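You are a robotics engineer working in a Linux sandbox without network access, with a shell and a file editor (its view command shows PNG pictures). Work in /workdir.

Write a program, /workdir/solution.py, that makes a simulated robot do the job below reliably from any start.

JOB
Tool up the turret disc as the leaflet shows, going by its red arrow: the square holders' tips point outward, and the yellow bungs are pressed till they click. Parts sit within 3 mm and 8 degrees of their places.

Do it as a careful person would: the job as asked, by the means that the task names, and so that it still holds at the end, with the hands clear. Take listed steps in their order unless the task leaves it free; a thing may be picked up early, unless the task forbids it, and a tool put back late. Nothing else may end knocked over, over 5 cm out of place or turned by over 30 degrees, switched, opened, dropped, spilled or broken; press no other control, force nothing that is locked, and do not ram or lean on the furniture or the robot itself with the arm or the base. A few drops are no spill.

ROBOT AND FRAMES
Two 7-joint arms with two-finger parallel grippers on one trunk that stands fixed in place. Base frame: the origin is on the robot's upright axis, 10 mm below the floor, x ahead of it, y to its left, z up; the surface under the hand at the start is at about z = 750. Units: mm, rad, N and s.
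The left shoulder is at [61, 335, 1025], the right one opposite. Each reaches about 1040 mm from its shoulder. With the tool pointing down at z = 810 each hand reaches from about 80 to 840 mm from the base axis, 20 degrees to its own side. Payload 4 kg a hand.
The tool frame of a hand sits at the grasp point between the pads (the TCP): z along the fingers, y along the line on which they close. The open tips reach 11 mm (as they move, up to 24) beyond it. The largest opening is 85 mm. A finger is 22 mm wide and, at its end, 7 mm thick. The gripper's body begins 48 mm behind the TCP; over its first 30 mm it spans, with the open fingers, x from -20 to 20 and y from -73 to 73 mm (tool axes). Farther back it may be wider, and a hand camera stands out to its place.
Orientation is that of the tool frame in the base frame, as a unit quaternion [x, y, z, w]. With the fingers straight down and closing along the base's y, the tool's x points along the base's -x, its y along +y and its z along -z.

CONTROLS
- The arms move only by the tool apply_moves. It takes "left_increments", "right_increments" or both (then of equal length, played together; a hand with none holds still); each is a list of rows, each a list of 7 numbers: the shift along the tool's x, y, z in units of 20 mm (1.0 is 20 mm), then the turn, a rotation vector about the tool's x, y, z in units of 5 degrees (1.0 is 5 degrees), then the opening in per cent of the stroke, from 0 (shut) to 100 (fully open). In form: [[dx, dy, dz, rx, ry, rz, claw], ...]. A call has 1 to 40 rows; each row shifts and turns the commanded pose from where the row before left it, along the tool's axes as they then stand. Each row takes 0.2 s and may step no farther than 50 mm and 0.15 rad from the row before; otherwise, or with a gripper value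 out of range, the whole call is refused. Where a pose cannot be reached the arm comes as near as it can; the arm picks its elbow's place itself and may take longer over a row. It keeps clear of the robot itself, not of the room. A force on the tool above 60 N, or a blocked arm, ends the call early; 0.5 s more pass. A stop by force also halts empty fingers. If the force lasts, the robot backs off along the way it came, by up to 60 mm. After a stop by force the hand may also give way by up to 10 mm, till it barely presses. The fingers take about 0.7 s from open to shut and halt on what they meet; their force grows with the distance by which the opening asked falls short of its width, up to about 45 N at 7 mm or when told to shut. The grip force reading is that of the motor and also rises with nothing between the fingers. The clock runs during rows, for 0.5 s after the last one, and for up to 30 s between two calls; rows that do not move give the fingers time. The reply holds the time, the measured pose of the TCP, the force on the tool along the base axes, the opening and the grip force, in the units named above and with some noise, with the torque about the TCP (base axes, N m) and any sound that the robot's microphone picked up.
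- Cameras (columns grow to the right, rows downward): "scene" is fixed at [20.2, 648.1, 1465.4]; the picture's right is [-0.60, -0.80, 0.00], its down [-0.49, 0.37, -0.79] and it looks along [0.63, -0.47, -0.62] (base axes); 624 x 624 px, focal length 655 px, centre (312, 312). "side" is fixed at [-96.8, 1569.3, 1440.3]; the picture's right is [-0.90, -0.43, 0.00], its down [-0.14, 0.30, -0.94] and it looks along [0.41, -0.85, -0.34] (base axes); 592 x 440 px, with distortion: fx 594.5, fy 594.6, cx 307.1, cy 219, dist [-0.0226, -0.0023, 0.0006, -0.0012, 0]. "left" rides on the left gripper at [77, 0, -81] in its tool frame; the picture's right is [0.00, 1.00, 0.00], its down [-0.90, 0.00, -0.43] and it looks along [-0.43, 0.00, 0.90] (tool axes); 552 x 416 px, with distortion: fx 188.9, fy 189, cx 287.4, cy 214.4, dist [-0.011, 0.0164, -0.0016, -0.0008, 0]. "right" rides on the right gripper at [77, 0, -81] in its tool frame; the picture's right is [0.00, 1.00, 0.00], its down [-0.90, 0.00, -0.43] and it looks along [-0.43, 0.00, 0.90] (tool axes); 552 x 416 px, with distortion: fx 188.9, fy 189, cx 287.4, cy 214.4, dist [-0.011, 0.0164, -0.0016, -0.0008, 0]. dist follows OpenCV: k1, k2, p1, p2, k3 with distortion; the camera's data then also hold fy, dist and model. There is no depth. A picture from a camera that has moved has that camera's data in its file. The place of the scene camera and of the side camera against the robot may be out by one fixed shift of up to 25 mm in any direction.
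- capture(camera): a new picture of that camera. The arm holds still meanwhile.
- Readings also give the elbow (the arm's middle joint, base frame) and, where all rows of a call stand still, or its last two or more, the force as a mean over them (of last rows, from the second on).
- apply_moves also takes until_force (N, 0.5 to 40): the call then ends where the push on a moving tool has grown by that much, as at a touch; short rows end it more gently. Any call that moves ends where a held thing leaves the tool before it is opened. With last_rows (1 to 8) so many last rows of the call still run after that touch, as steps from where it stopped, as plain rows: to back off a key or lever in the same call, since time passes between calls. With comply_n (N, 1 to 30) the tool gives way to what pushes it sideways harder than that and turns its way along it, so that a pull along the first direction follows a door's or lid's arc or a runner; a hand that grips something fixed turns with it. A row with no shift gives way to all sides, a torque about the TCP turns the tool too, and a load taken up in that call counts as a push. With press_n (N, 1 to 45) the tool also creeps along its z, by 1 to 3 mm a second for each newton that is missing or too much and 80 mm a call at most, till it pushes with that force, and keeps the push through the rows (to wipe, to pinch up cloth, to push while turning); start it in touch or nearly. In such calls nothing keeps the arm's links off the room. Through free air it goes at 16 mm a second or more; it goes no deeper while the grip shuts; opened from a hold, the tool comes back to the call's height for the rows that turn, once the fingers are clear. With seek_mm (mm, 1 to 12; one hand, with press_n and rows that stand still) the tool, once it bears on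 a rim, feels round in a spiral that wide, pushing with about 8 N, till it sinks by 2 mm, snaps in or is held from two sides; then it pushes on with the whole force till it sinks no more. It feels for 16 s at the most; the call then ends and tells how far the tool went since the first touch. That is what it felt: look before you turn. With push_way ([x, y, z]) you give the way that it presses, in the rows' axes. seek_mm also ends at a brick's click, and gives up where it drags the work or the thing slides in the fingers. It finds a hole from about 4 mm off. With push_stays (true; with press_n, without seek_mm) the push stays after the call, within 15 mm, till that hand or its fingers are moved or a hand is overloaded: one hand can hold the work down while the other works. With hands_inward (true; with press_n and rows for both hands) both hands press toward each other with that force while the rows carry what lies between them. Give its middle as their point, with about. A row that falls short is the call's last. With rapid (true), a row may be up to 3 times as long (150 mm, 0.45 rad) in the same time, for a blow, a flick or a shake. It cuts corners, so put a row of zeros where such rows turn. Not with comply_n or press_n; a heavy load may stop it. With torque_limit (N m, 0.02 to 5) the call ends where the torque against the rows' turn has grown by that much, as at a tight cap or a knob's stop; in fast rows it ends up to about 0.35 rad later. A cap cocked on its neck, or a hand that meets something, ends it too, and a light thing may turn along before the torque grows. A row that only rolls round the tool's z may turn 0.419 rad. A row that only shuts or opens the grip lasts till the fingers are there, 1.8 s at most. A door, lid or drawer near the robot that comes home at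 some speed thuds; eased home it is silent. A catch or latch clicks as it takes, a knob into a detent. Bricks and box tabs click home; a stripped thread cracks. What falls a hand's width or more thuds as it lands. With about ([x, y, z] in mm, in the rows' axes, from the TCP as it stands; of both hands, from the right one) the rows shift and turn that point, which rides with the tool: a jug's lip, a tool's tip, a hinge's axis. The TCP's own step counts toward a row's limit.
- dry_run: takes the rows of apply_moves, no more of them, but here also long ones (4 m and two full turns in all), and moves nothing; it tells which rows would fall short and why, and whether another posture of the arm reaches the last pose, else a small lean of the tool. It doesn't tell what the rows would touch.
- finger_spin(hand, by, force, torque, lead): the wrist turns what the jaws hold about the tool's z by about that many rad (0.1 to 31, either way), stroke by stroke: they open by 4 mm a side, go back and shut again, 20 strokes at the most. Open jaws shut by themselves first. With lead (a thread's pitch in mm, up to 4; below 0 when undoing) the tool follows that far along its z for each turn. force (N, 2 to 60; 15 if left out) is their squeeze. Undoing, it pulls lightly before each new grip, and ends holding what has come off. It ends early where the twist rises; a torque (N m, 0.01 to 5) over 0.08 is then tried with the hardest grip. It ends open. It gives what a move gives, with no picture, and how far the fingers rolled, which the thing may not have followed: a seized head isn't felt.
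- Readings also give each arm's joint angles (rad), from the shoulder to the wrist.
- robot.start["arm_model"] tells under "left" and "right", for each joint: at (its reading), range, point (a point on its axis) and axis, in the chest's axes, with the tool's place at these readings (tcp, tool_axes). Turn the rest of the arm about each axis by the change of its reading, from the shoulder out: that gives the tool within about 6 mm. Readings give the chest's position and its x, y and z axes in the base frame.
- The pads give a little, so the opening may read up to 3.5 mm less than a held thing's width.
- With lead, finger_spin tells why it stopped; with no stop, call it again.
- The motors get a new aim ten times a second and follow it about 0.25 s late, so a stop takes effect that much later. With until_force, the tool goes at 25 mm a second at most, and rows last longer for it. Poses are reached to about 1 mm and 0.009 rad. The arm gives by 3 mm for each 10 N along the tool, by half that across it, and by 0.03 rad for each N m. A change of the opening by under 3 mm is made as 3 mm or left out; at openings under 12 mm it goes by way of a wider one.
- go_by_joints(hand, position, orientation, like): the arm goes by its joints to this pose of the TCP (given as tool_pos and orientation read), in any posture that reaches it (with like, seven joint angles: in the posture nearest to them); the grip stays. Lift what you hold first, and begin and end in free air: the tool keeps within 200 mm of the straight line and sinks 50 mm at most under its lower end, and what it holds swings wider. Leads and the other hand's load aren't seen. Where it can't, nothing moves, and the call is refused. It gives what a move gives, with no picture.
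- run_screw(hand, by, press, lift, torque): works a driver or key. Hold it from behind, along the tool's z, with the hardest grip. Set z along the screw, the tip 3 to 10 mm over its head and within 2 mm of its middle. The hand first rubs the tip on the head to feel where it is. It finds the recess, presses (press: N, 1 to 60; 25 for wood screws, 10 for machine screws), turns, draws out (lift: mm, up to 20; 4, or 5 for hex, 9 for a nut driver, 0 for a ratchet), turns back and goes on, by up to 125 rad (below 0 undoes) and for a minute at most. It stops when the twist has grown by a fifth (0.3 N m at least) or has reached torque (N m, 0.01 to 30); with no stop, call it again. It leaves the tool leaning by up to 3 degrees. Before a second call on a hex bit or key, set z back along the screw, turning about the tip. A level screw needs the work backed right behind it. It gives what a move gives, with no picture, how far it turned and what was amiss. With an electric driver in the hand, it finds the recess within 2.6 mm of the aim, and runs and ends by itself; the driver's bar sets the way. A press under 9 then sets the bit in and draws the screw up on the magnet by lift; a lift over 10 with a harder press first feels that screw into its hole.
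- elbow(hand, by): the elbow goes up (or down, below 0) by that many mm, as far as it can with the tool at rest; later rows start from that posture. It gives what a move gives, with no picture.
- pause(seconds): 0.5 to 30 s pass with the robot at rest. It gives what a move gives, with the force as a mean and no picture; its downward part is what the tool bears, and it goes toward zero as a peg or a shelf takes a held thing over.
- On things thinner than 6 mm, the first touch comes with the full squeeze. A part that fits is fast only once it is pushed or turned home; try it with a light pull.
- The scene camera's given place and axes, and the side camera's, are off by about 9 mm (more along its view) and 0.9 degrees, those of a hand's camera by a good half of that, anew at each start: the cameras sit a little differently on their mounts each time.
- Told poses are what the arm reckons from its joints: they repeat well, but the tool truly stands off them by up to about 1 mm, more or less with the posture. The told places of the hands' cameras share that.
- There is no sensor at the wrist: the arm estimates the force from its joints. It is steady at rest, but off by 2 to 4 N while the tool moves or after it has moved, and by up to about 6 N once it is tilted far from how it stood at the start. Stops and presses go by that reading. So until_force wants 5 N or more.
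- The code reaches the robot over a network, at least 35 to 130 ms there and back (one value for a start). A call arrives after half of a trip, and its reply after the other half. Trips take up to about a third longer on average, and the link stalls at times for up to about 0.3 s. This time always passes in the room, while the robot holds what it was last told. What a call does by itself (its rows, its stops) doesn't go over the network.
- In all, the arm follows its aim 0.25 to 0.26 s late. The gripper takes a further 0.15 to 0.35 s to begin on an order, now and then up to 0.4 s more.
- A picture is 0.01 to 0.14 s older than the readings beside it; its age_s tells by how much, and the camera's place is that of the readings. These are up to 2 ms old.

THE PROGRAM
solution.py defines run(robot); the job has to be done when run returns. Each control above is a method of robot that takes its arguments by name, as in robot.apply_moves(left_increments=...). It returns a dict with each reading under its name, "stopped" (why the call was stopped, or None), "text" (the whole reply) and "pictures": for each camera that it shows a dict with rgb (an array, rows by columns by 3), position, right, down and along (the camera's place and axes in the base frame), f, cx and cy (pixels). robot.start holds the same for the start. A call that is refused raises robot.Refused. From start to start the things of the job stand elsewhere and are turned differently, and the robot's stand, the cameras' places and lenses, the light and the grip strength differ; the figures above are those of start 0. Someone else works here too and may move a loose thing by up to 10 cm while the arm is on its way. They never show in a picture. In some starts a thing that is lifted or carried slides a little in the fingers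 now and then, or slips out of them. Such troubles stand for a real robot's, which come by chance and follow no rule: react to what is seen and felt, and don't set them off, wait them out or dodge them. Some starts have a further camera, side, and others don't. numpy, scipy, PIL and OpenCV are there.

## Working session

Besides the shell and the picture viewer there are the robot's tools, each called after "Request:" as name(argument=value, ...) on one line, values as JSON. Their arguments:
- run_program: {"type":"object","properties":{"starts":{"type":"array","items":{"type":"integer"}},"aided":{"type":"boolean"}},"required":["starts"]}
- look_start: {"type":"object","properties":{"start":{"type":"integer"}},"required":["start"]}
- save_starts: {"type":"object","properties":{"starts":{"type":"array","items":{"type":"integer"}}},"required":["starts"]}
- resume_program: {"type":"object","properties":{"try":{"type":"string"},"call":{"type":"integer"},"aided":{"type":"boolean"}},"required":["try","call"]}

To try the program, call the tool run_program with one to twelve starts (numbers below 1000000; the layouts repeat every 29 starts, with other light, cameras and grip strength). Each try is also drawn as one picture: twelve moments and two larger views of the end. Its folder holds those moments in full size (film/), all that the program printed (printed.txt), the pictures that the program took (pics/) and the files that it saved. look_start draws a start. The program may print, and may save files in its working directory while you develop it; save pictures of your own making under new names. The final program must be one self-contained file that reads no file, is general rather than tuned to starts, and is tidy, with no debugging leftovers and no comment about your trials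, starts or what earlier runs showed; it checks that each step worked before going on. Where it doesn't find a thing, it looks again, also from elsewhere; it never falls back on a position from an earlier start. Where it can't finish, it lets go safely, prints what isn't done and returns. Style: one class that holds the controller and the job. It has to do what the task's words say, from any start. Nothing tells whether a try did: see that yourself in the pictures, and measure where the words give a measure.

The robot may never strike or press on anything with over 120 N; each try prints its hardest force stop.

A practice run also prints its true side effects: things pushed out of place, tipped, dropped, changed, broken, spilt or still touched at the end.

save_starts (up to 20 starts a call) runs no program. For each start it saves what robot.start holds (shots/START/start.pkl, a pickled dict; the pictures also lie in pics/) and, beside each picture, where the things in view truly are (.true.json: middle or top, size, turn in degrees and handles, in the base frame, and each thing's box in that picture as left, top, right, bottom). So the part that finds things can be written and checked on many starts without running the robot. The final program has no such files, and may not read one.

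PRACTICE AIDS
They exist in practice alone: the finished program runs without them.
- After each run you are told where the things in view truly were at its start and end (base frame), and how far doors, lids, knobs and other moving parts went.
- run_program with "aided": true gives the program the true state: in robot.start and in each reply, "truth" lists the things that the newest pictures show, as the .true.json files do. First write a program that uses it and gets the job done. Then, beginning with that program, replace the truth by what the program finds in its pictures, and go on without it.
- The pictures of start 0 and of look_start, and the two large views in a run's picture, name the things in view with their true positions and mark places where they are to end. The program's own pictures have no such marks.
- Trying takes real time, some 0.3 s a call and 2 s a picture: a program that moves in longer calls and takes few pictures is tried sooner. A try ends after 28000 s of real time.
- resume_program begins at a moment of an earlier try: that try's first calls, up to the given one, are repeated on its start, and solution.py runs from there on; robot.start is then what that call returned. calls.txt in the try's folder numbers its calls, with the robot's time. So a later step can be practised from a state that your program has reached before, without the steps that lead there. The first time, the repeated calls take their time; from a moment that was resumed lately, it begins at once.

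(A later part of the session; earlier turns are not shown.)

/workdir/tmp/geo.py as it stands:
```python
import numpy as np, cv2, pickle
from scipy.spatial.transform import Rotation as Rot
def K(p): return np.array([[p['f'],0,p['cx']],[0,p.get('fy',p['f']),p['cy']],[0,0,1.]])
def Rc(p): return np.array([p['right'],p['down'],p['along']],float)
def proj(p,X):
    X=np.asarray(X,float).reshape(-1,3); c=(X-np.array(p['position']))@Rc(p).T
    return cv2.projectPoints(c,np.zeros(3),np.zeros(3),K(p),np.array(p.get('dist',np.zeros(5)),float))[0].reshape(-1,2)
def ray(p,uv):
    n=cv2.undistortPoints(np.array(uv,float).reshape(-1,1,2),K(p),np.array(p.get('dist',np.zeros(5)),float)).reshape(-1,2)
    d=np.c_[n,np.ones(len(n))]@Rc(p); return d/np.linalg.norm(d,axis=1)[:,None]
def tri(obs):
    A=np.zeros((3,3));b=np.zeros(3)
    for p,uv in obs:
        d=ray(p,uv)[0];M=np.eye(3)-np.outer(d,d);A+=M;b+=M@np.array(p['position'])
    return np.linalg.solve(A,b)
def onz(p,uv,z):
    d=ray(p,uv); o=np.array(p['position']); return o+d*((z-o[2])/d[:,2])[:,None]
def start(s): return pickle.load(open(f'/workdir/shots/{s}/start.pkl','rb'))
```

Request:
run_program(starts=[0])

```text
start 0: the program ran to its end; ended at 53 s after 61 calls; force stops 0; side effects: none; picture: runs/004_start0/film.png
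truly, at the start (base frame, mm): roughing holder middle [499.0, 425.0, 787.0], turned -164.0 degrees; finishing holder middle [416.0, 370.0, 779.0], turned 176.0 degrees; round holder middle [671.0, 566.0, 780.0], turned 60.0 degrees; reducing sleeve middle [477.0, 284.0, 767.0], turned 85.0 degrees; coated drill middle [619.0, -25.0, 805.0], turned -68.0 degrees; round holder middle [747.0, 349.0, 788.0], turned -91.0 degrees; reducing sleeve middle [643.0, -275.0, 767.0], turned -24.0 degrees; countersink middle [556.0, -126.0, 787.0], turned -69.0 degrees; round holder middle [649.0, 316.0, 780.0], turned 20.0 degrees; reducing sleeve middle [849.0, -109.0, 767.0], turned -147.0 degrees; reamer middle [659.0, -127.0, 810.0], turned -68.0 degrees; station bung middle [515.0, -14.0, 763.0], turned -77.0 degrees; station bung middle [512.0, -71.0, 763.0], turned -71.0 degrees; station bung middle [540.0, -241.0, 763.0], turned -155.0 degrees; drill block middle [639.0, -76.0, 765.0], turned -68.0 degrees; short nylon block middle [520.0, 395.0, 769.0], turned -74.0 degrees
truly, at the end (base frame, mm): roughing holder middle [499.0, 425.0, 787.0], turned -164.0 degrees; finishing holder middle [416.0, 370.0, 779.0], turned 176.0 degrees; round holder middle [671.0, 566.0, 780.0], turned 60.0 degrees; reducing sleeve middle [477.0, 284.0, 767.0], turned 85.0 degrees; coated drill middle [619.0, -25.0, 805.0], turned -68.0 degrees; round holder middle [747.0, 349.0, 788.0], turned -91.0 degrees; reducing sleeve middle [643.0, -275.0, 767.0], turned -24.0 degrees; countersink middle [556.0, -126.0, 787.0], turned -69.0 degrees; round holder middle [649.0, 316.0, 780.0], turned 20.0 degrees; reducing sleeve middle [849.0, -109.0, 767.0], turned -147.0 degrees; reamer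 middle [659.0, -127.0, 810.0], turned -68.0 degrees; station bung middle [515.0, -14.0, 763.0], turned -77.0 degrees; station bung middle [512.0, -71.0, 763.0], turned -71.0 degrees; station bung middle [540.0, -241.0, 763.0], turned -155.0 degrees; drill block middle [639.0, -76.0, 765.0], turned -68.0 degrees; short nylon block middle [520.0, 395.0, 769.0], turned -74.0 degrees
 1.2
go left [640 180 880] err [-0.6 -0.4  0.6] [ 0.0022 -0.003  -0.0017] None 9.3 [] 0.8
go left [640 180 880] err [ 0.4  0.3 -0.3] [-0.0045  0.003  -0.0034] None 10.8 [] 0.6
go left [640 180 880] err [ 0.1 -0.5 -0.4] [ 0.0049 -0.005   0.0052] None 12.3 [] 0.6
go left [640 180 880] err [-0.2  0.2  0.9] [ 0.0033  0.0056 -0.003 ] None 14.3 [] 0.8
go left [700 200 980] err [ 0.1  0.7 -0.9] [-0.0058 -0.0033 -0.0005] None 16.1 [] 0.7
go left [800 100 920] err [-0.1  0.4 -0.4] [0.0047 0.0053 0.0034] None 17.6 [] 0.6
go left [790 200 920] err [ 0.6 -0.8 -0.7] [-0.0039 -0.0059 -0.0004] None 19.7 [] 0.8
go left [780 300 920] err [-0.6  0.1  0.5] [ 0.0036  0.0008 -0.0036] None 21.1 [] 0.6
go left [ 830  200 1010] err [1.  2.4 1. ] [-0.0004 -0.002   0.0012] None 23.3 [] 0.9
go left [ 600  300 1000] err [-0.6 -1.6 -0.6] [-0.004  0.    -0.004] None 26.1 [] 1.1
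go left [671 566 950] err [-3.8 -6.8  1.1] [-0.002  0.002  0.008] None 29.0 [] 1.2
go left [671 566 850] err [-0.1  0.9  0.1] [0.    0.002 0.008] None 30.2 [] 0.5
go left [671 566 900] err [-0.2  0.  -0.3] [-0.002  0.002  0.   ] None 31.3 [] 0.4
go left [499 425 900] err [-0.8  1.1 -1.1] [ 0.008 -0.006  0.   ] None 33.1 [] 0.8
go left [499 425 850] err [0.2 0.1 1.1] [-0.002  0.002 -0.008] None 34.9 [] 0.7
go left [416 370 850] err [-0.1 -0.3 -0.5] [ 0.002 -0.004  0.   ] None 36.1 [] 0.5
go left [477 284 850] err [ 1.  -0.1  0.2] [-0.004  0.004  0.002] None 37.9 [] 0.7
go left [477 284 900] err [-0.8  0.5  0.4] [-0.006  0.     0.002] None 39.2 [] 0.5
go left [ 450  450 1000] err [ 0.8 -2.1  0.1] [ 0.008 -0.004 -0.002] None 41.6 [] 1.0
go right [ 600 -100 1000] err [ 0.1 -0.1 -0.1] [0.    0.004 0.   ] None 43.4 [] 0.6
go right [620 -80 900] err [-0.2  0.9  0.3] [-0.002  0.     0.   ] None 44.6 [] 0.5
go right [ 540 -241  900] err [-0.3 -1.  -0.6] [ 0.004 -0.006  0.   ] None 46.3 [] 0.7
go right [ 540 -241  810] err [ 0.1 -0.3  0. ] [0. 0. 0.] None 47.6 [] 0.5
go right [ 500 -241  810] err [0.5 0.  0.2] [-0.0051  0.004   0.0024] None 50.0 [] 1.0
go right [ 500 -100  860] err [ 0.7 -0.3  0.2] [ 0.0051 -0.0023 -0.0024] None 52.3 [] 0.9
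{'stopped': None, 'text': 'right hand would fall short: row 1, 2 (row 1: joint 4 at its end (1 is at the shoulder); short by 37.0 mm and 0.0 rad; no clear posture reaches the last pose from here)', 'right hand would fall short': 'row 1, 2 (row 1: joint 4 at its end (1 is at the shoulder); short by 37.0 mm and 0.0 rad; no clear posture reaches the last pose from here)', 'pictures': {}}
```

```bash
cd /workdir; ls runs/004_start0 runs/004_start0/pics | head -70; head -50 runs/004_start0/printed.txt; head -5 runs/004_start0/calls.txt; python3 -c "
import pickle,cv2,numpy as np
S=pickle.load(open('runs/004_start0/shots.pkl','rb'))
print([(i,s['tag']) for i,s in enumerate(S)])
def sheet(ids,name,nc=3,f=1.2):
    ims=[cv2.resize(S[i]['rgb'][:,:,::-1],None,fx=f,fy=f,interpolation=cv2.INTER_CUBIC) for i in ids]
    cv2.imwrite(name,np.vstack([np.hstack(ims[k:k+nc]) for k in range(0,len(ims),nc)]))
sheet([0,1,2,3,4,6],'tmp/a.png')
sheet([9,10,11,12],'tmp/b.png',2,1.8)
"
```

```text
runs/004_start0:
calls.txt
film
film.png
pics
printed.txt
shots.pkl
solution.py

runs/004_start0/pics:
000_left.json
000_left.png
000_right.json
000_right.png
000_scene.json
000_scene.png
000_side.json
000_side.png
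002_left.json
002_left.png
004_left.json
004_left.png
006_left.json
006_left.png
009_left.json
009_left.png
011_left.json
011_left.png
013_left.json
013_left.png
016_left.json
016_left.png
018_left.json
018_left.png
020_left.json
020_left.png
023_left.json
023_left.png
025_left.json
025_left.png
027_left.json
027_left.png
030_left.json
030_left.png
032_left.json
032_left.png
035_left.json
035_left.png
037_left.json
037_left.png
040_left.json
040_left.png
043_left.json
043_left.png
045_left.json
045_left.png
047_left.json
047_left.png
049_left.json
049_left.png
052_scene.json
052_scene.png
053_side.json
053_side.png
055_right.json
055_right.png
057_right.json
057_right.png
059_right.json
059_right.png
['Refused', 'start']
go left [ 640  180 1000] err [ 0.3 -0.6 -0.2] [0.    0.002 0.   ] None 2.0 [] 0.9
t: 2.0
left_tool_pos: [640.3, 179.4, 999.8]
left_orientation: [0.0, 1.0, 0.0, -0.001]
left_ft_force: [-1.0, 0.5, -1.8]
left_torque: [-0.3, 0.1, 0.07]
left_gripper_width: 85.1
left_finger_force: 0.0
left_joint angles: [0.145, 0.766, -0.264, 0.888, 0.182, 1.506, 2.793]
left_elbow: [348.0, 293.0, 1329.0]
right_tool_pos: [447.7, -103.7, 1089.8]
right_orientation: [0.0, 1.0, 0.0, 0.001]
right_ft_force: [-0.1, -0.6, 0.4]
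right_torque: [0.18, -0.04, 0.03]
right_gripper_width: 85.1
right_finger_force: 0.1
right_joint angles: [0.23, 0.363, -0.449, 1.307, 0.155, 1.504, 2.477]
right_elbow: [205.0, -301.9, 1418.8]
left joints allow a turn about the tool's z of: [0.349, -6.283]
chest position: [-0.1, -0.3, 1024.6]
chest axes: [[1.0, 0.0, 0.0001], [0.0, 1.0, 0.0], [-0.0001, 0.0, 1.0]]
dict_keys(['stopped', 'text', 't', 'left_tool_pos', 'left_orientation', 'left_ft_force', 'left_torque', 'left_gripper_width', 'left_finger_force', 'left_joint angles', 'left_elbow', 'right_tool_pos', 'right_orientation', 'right_ft_force', 'right_torque', 'right_gripper_width', 'right_finger_force', 'right_joint angles', 'right_elbow', "left joints allow a turn about the tool's z of", 'chest position', 'chest axes', 'pictures'])
taken
go left [660 180 900] err [0.2 1.1 0.2] [0. 0. 0.] None 3.3 [] 0.5
go left [620 180 860] err [-0.3  0.  -0.3] [ 0.    -0.004 -0.002] None 4.3 [] 0.5
go left [640 180 880] err [-3.   1.2 -4.2] [-0.0007  0.0027  0.1736] None 7.2 [] 1.2
go left [640 180 880] err [-0.6 -0.4  0.6] [ 0.0022 -0.003  -0.0017] None 9.3 [] 0.8
go left [640 180 880] err [ 0.4  0.3 -0.3] [-0.0045  0.003  -0.0034] None 10.8 [] 0.6
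go left [640 180 880] err [ 0.1 -0.5 -0.4] [ 0.0049 -0.005   0.0052] None 12.3 [] 0.6
go left [640 180 880] err [-0.2  0.2  0.9] [ 0.0033  0.0056 -0.003 ] None 14.3 [] 0.8
go left [700 200 980] err [ 0.1  0.7 -0.9] [-0.0058 -0.0033 -0.0005] None 16.1 [] 0.7
go left [800 100 920] err [-0.1  0.4 -0.4] [0.0047 0.0053 0.0034] None 17.6 [] 0.6
go left [790 200 920] err [ 0.6 -0.8 -0.7] [-0.0039 -0.0059 -0.0004] None 19.7 [] 0.8
go left [780 300 920] err [-0.6  0.1  0.5] [ 0.0036  0.0008 -0.0036] None 21.1 [] 0.6
go left [ 830  200 1010] err [1.  2.4 1. ] [-0.0004 -0.002   0.0012] None 23.3 [] 0.9
go left [ 600  300 1000] err [-0.6 -1.6 -0.6] [-0.004  0.    -0.004] None 26.1 [] 1.1
go left [671 566 950] err [-3.8 -6.8  1.1] [-0.002  0.002  0.008] None 29.0 [] 1.2
go left [671 566 850] err [-0.1  0.9  0.1] [0.    0.002 0.008] None 30.2 [] 0.5
go left [671 566 900] err [-0.2  0.  -0.3] [-0.002  0.002  0.   ] None 31.3 [] 0.4
go left [499 425 900] err [-0.8  1.1 -1.1] [ 0.008 -0.006  0.   ] None 33.1 [] 0.8
go left [499 425 850] err [0.2 0.1 1.1] [-0.002  0.002 -0.008] None 34.9 [] 0.7
go left [416 370 850] err [-0.1 -0.3 -0.5] [ 0.002 -0.004  0.   ] None 36.1 [] 0.5
go left [477 284 850] err [ 1.  -0.1  0.2] [-0.004  0.004  0.002] None 37.9 [] 0.7
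go left [477 284 900] err [-0.8  0.5  0.4] [-0.006  0.     0.002] None 39.2 [] 0.5
go left [ 450  450 1000] err [ 0.8 -2.1  0.1] [ 0.008 -0.004 -0.002] None 41.6 [] 1.0
go right [ 600 -100 1000] err [ 0.1 -0.1 -0.1] [0.    0.004 0.   ] None 43.4 [] 0.6
go right [620 -80 900] err [-0.2  0.9  0.3] [-0.002  0.     0.   ] None 44.6 [] 0.5
go right [ 540 -241  900] err [-0.3 -1.  -0.6] [ 0.004 -0.006  0.   ] None 46.3 [] 0.7
go right [ 540 -241  810] err [ 0.1 -0.3  0. ] [0. 0. 0.] None 47.6 [] 0.5
1 2.0 s apply_moves
2 2.1 s capture
3 3.3 s apply_moves
4 3.3 s capture
5 4.3 s apply_moves
[(0, 'disc'), (1, 'disc'), (2, 'disc'), (3, 'disc'), (4, 'disc'), (5, 'disc'), (6, 'disc'), (7, 'disc'), (8, 'leaf'), (9, 'leaf'), (10, 'leaf'), (11, 'leaf'), (12, 'leaf'), (13, 'parts'), (14, 'parts'), (15, 'round'), (16, 'sq'), (17, 'sq'), (18, 'sq'), (19, 'sleeve'), (20, 'sleeve'), (21, ''), (22, ''), (23, 'parts'), (24, 'parts'), (25, 'parts'), (26, 'bung'), (27, 'bung'), (28, 'tools'), (29, ''), (30, '')]
```

View /workdir/tmp/a.png

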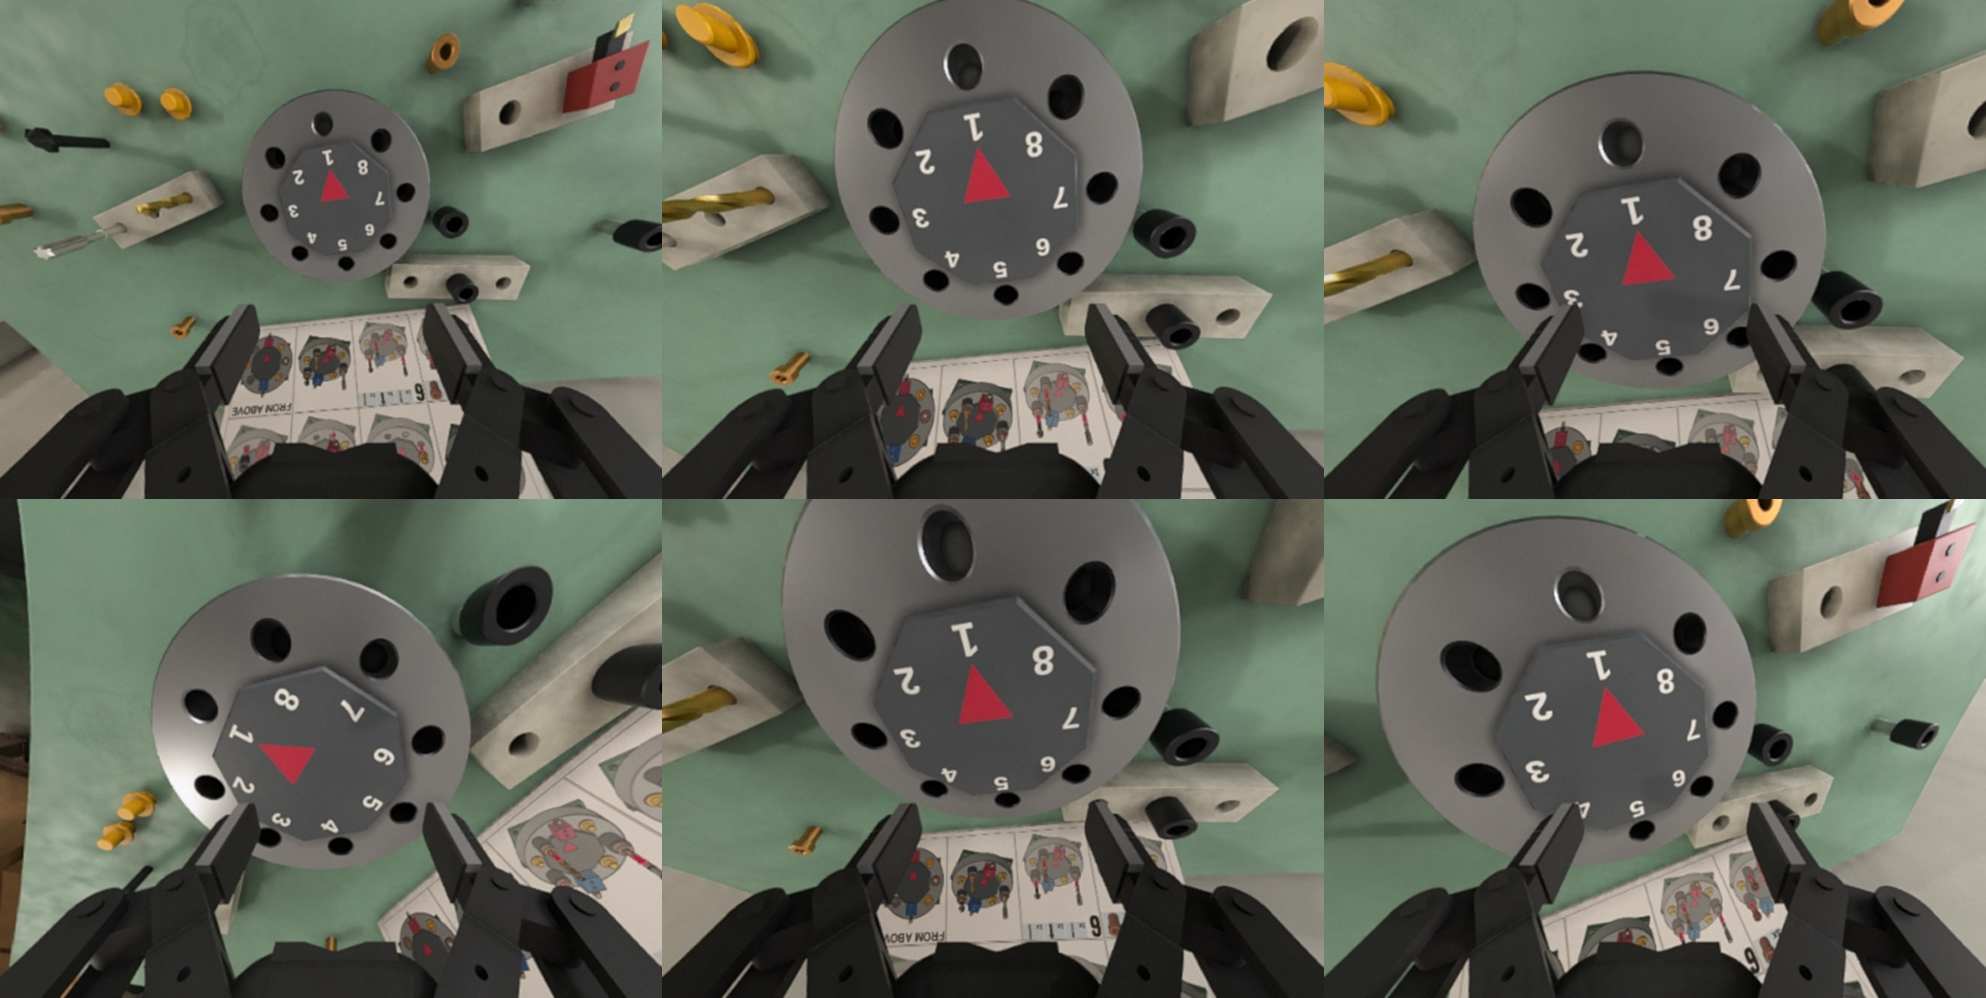

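View /workdir/tmp/b.png

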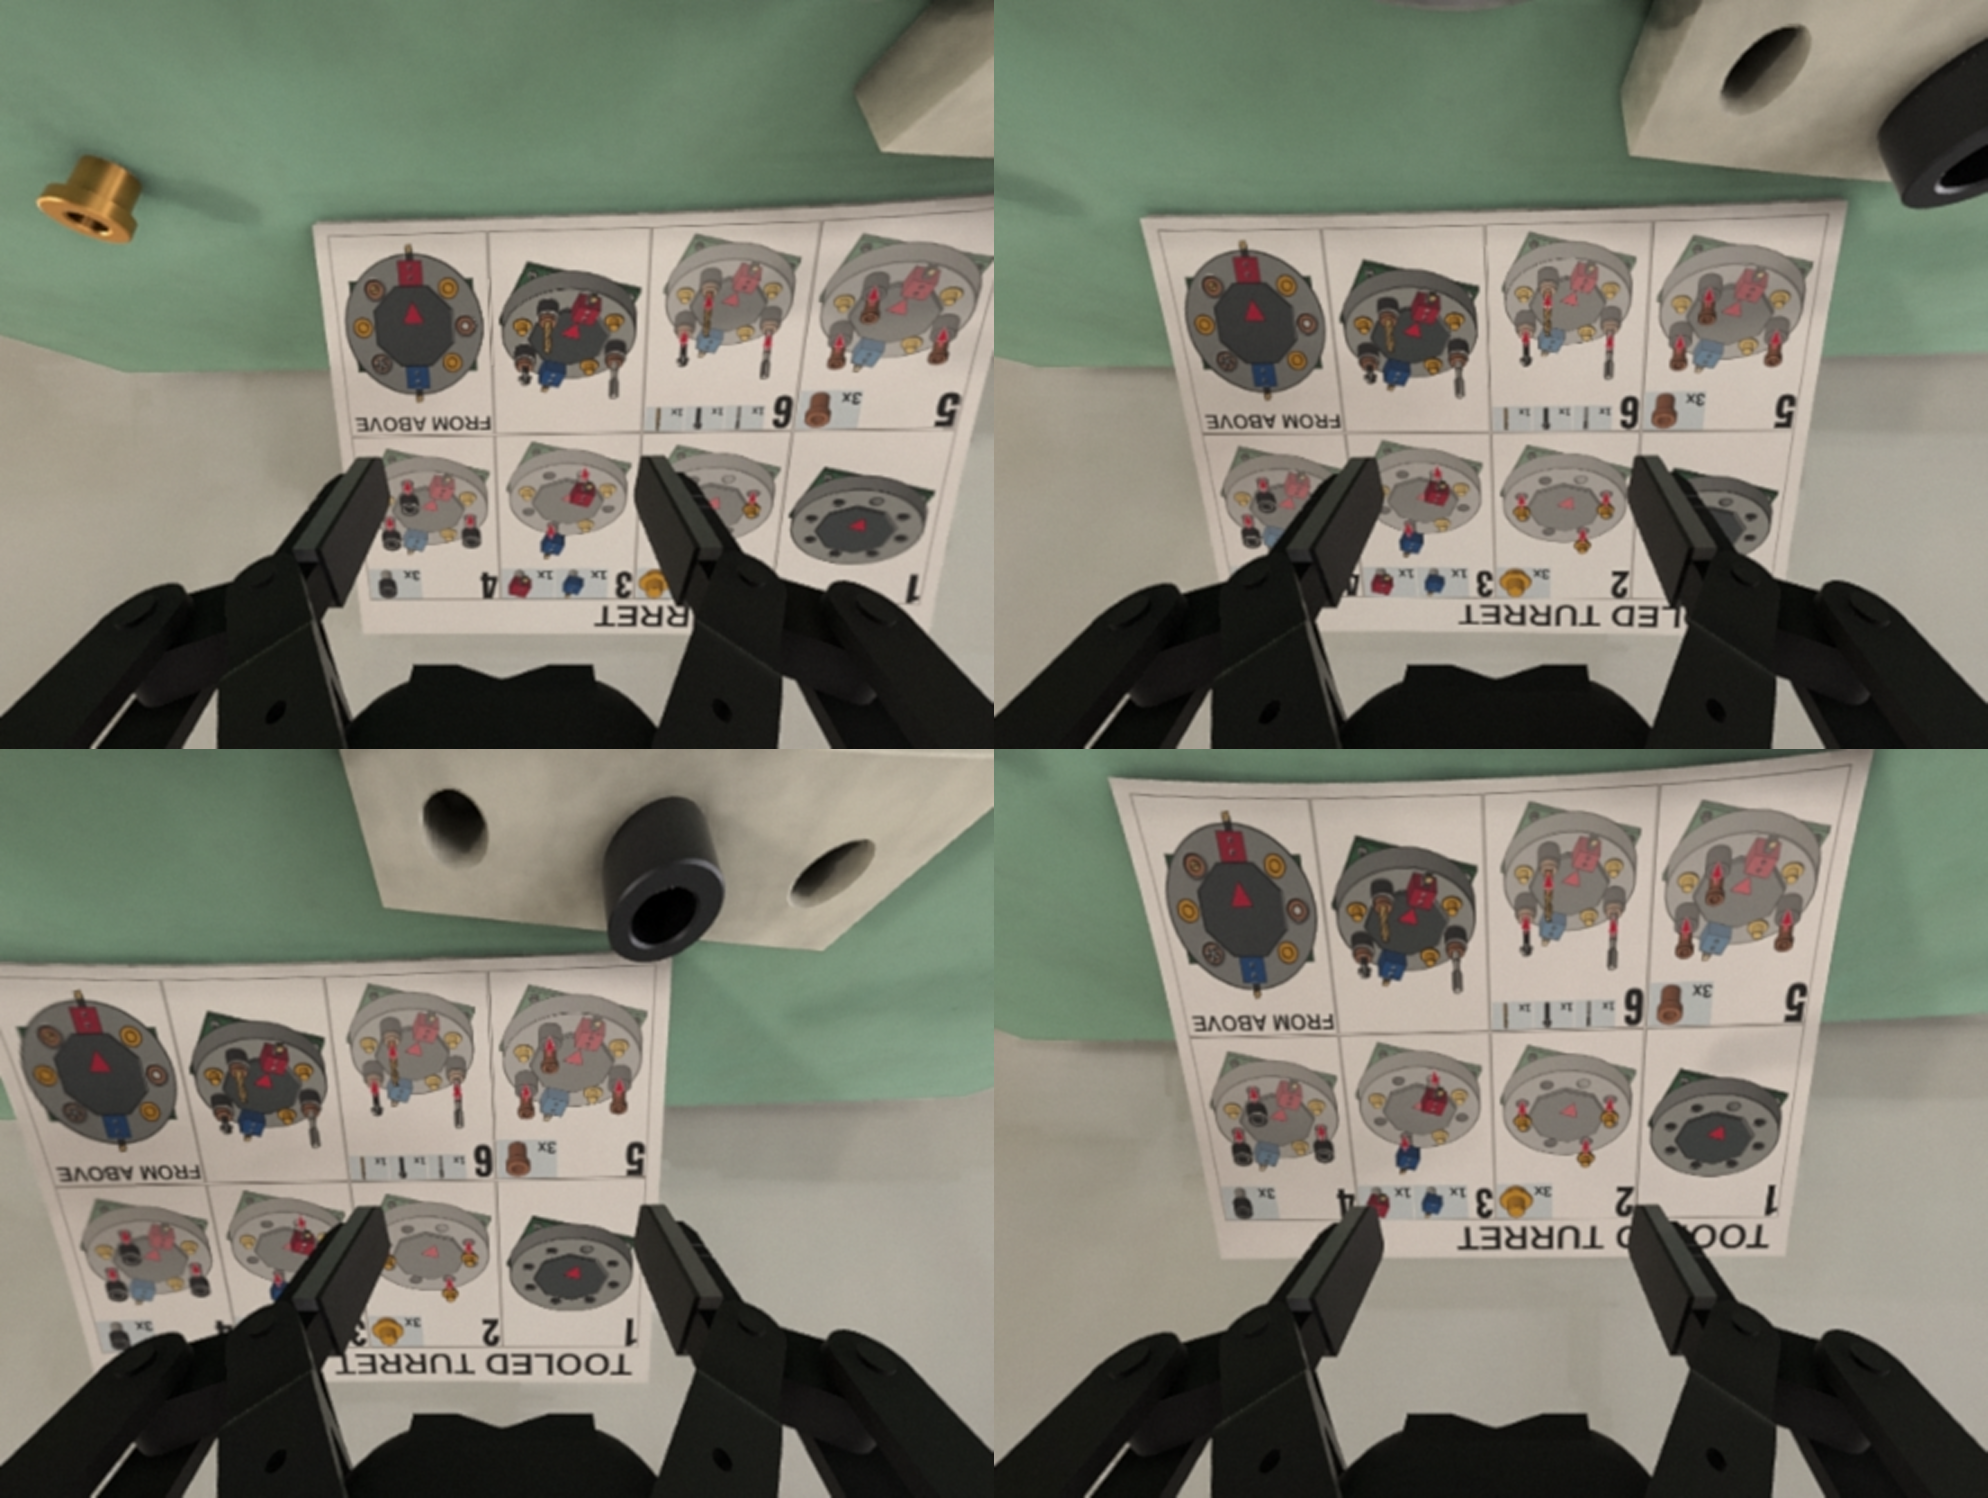

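```bash
cd /workdir; python3 -c "
import pickle,cv2,numpy as np
S=pickle.load(open('runs/004_start0/shots.pkl','rb'))
def sheet(ids,name,nc=3,f=1.2):
    ims=[cv2.resize(S[i]['rgb'][:,:,::-1],None,fx=f,fy=f,interpolation=cv2.INTER_CUBIC) for i in ids]
    cv2.imwrite(name,np.vstack([np.hstack(ims[k:k+nc]) for k in range(0,len(ims),nc)]))
sheet([15,17,18,19,20,24,26,27,28],'tmp/a.png',3,1.1)
a=cv2.resize(S[21]['rgb'][:,:,::-1],None,fx=1.3,fy=1.3);b=cv2.resize(S[30]['rgb'][:,:,::-1],(1091,811))
cv2.imwrite('tmp/b.png',np.hstack([a,b]))
"
```

```text
(no output)
```

View /workdir/tmp/a.png

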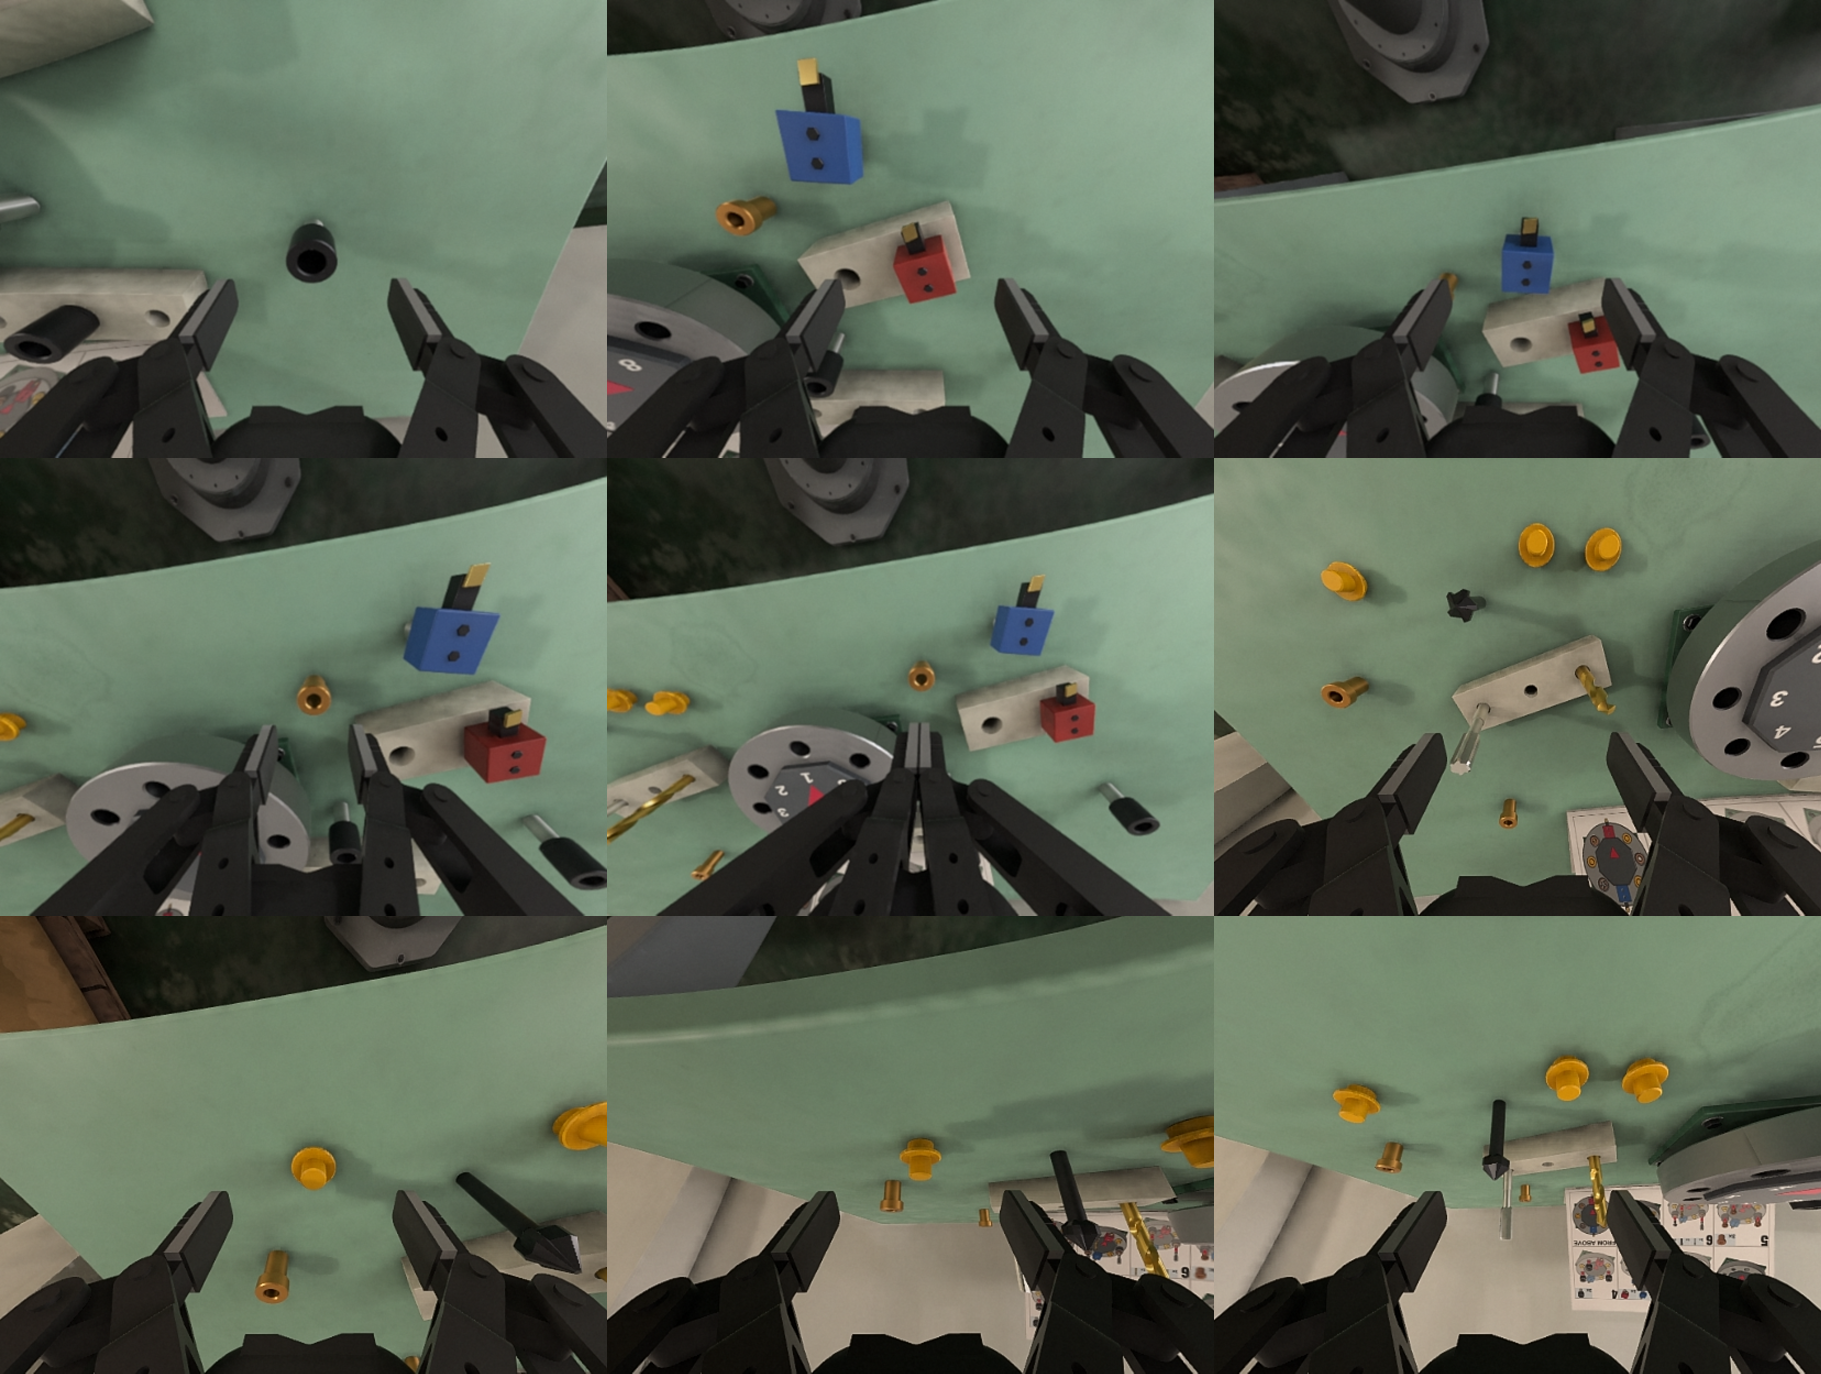

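View /workdir/tmp/b.png

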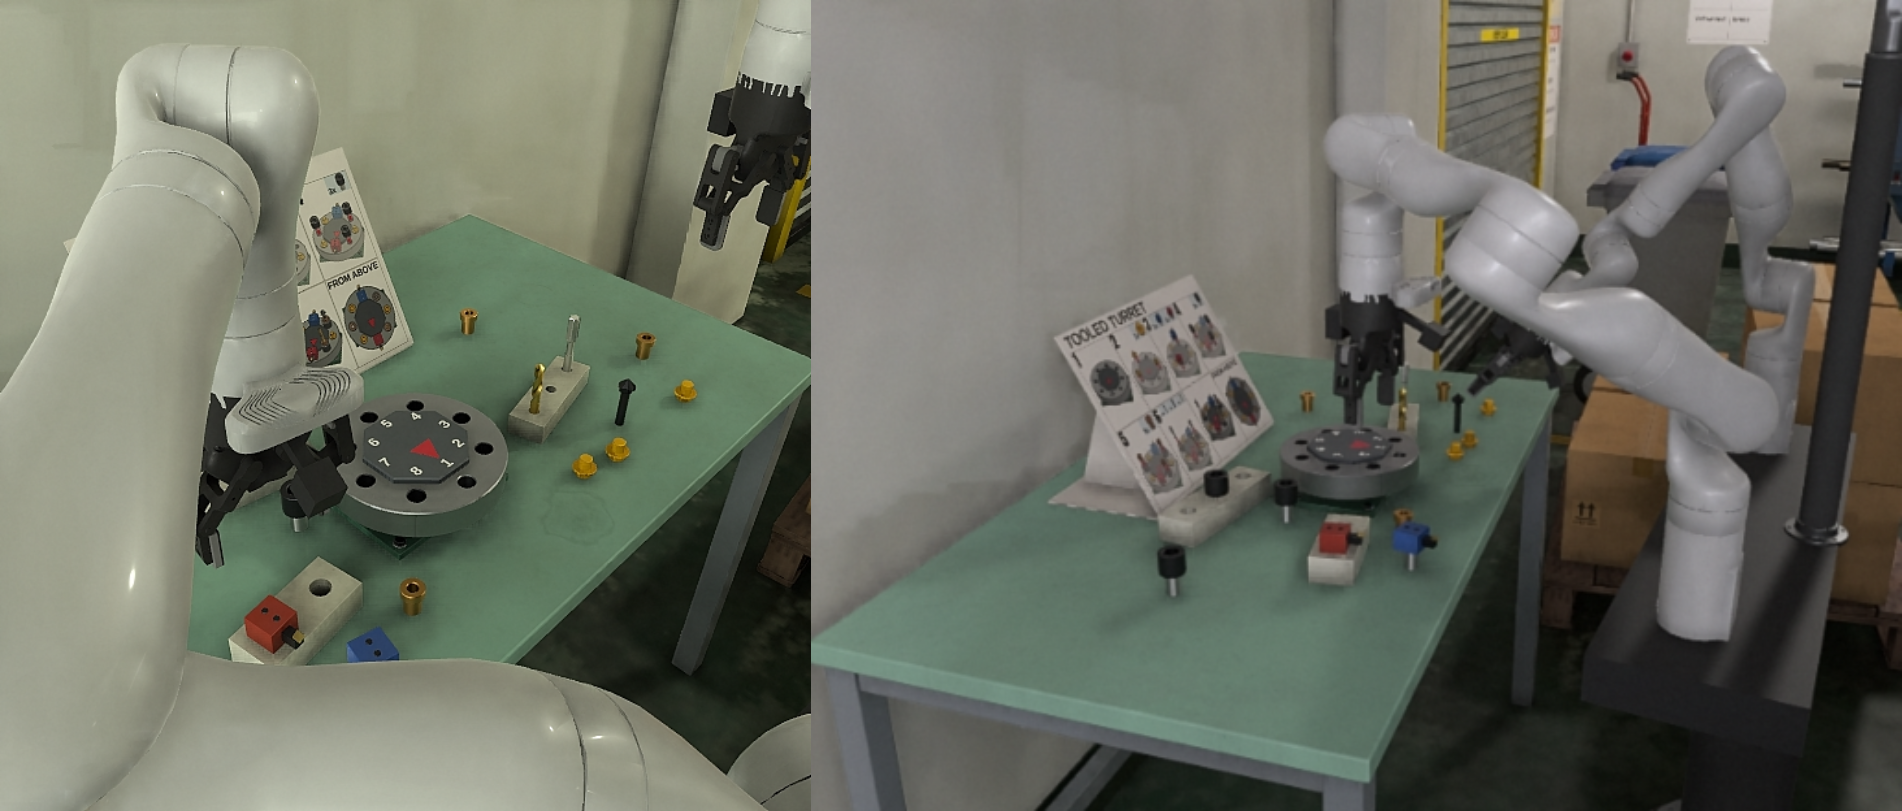

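```bash
cd /workdir; cat > tmp/cal1.py <<'E'
import sys; sys.path.insert(0,'tmp')
from geo import *
from scipy.optimize import least_squares
from scipy.ndimage import map_coordinates
np.set_printoptions(precision=3,suppress=True,linewidth=160)
S=pickle.load(open('runs/004_start0/shots.pkl','rb'))
V=S[:8]
def corr(p,c):
    R=Rc(p); q=dict(p); R2=Rot.from_rotvec(c[3:6]).as_matrix()@R
    q['position']=np.array(p['position'])+c[:3]@R; q['right'],q['down'],q['along']=R2; return q
def circ(c,r,n,z):
    a=np.arange(n)*2*np.pi/n; return np.c_[c[0]+r*np.cos(a),c[1]+r*np.sin(a),np.full(n,z)],np.c_[np.cos(a),np.sin(a),0*a]
def model(x):
    cx,cy,z,yaw,Rh,rh,Ro=x[:7]
    P=[];N=[];sg=[]
    for k in range(8):
        a=yaw+k*np.pi/4; p,n=circ((cx+Rh*np.cos(a),cy+Rh*np.sin(a)),rh,24,z);P+=[p];N+=[n];sg+=[np.ones(24)]
    p,n=circ((cx,cy),Ro,96,z);P+=[p];N+=[n];sg+=[np.zeros(96)]
    return np.vstack(P),np.vstack(N),np.concatenate(sg)
h1=tri([(V[0],(322/1.2,124/1.2)),(V[1],((963-662)/1.2,66/1.2)),(V[2],((1621-1324)/1.2,142/1.2))])
h5=tri([(V[0],(346/1.2,263/1.2)),(V[1],((1005-662)/1.2,294/1.2)),(V[2],((1669-1324)/1.2,365/1.2))])
print(h1,h5,np.linalg.norm(h1-h5))
c=(h1+h5)/2
x=np.r_[c,np.arctan2(*(h1-h5)[1::-1]),np.linalg.norm(h1-h5)/2,9,105,np.zeros(6)]
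for it,L in enumerate([8,8,6,4,3,2,2]):
    obs=[]
    for p in V:
        q=corr(p,x[7:]);P,N,sg=model(x);u=proj(q,P);T=np.c_[-N[:,1],N[:,0],N[:,2]];t=proj(q,P+T*.1)-u;t/=np.linalg.norm(t,axis=1)[:,None]
        n=np.c_[t[:,1],-t[:,0]];n*=np.sign(((proj(q,P+N*.1)-u)*n).sum(1))[:,None]
        s=np.arange(-L,L+.01,.25);xy=u[:,None]+s[None,:,None]*n[:,None]
        im=p['rgb'].astype(float);g=im.mean(2);gr=(im[...,1]-(im[...,0]+im[...,2])/2)
        pr=map_coordinates(g,[xy[...,1],xy[...,0]],order=3);p2=map_coordinates(gr,[xy[...,1],xy[...,0]],order=3)
        d=np.where(sg[:,None]>0,np.gradient(pr,axis=1),np.gradient(p2,axis=1)*2)*4
        j=d.argmax(1);ok=(d.max(1)>12)&(u[:,1]<250)&(u[:,1]>5)&(j>0)&(j<len(s)-1)
        obs.append((ok,u+s[j][:,None]*n,n))
    def res(x):
        P,_,_=model(x);return np.concatenate([((proj(corr(p,x[7:]),P)-e)*n).sum(1)[ok] for p,(ok,e,n) in zip(V,obs)])
    r=least_squares(res,x,loss='soft_l1',f_scale=.3,x_scale='jac');x=r.x
    print(L,x,np.median(abs(r.fun)),len(r.fun))
pickle.dump(x,open('tmp/x.pkl','wb'))
out=[]
for p in V[1:3]:
    q=corr(p,x[7:]);g=np.arange(-115,115,.25);X,Y=np.meshgrid(g,g);ca,sa=np.cos(x[3]),np.sin(x[3])
    P=np.c_[x[0]+ca*X.ravel()+sa*Y.ravel(),x[1]+sa*X.ravel()-ca*Y.ravel(),np.full(X.size,x[2])]
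    u=proj(q,P).astype(np.float32).reshape(*X.shape,2);o=cv2.remap(p['rgb'][:,:,::-1],u,None,cv2.INTER_CUBIC)
    for k in range(0,920,40): o[k,::8]=255;o[::8,k]=255
    out.append(o)
cv2.imwrite('tmp/a.png',np.hstack(out))
E
python3 tmp/cal1.py
```

```text
[539.999 156.099 814.964] [696.55  179.957 817.252] 158.37473333787975
8 [619.145 171.275 815.495  -3.006  79.502  10.573 106.126   3.771  -1.918   1.967   0.007   0.007  -0.008] 0.4056842025596506 1341
8 [619.098 171.189 815.361  -3.005  79.583  10.668 106.316   3.655  -1.982   1.941   0.007   0.006  -0.008] 0.3885716052779789 1353
6 [619.126 171.222 815.349  -3.005  79.599  10.669 106.324   3.647  -1.962   1.946   0.007   0.006  -0.008] 0.47241237208271786 1353
4 [619.119 171.215 815.319  -3.005  79.611  10.669 106.315   3.685  -1.939   1.983   0.006   0.006  -0.008] 0.4528766330862691 1352
3 [619.106 171.195 815.299  -3.005  79.597  10.672 106.259   3.716  -1.969   2.094   0.006   0.007  -0.008] 0.3035097003187847 1343
2 [619.064 171.15  815.342  -3.005  79.679  10.737 106.293   3.685  -2.134   1.977   0.007   0.006  -0.007] 0.29586512318721225 1275
2 [619.047 171.131 815.365  -3.004  79.698  10.76  106.317   3.696  -2.217   1.905   0.008   0.007  -0.007] 0.2693246529156362 1259
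```

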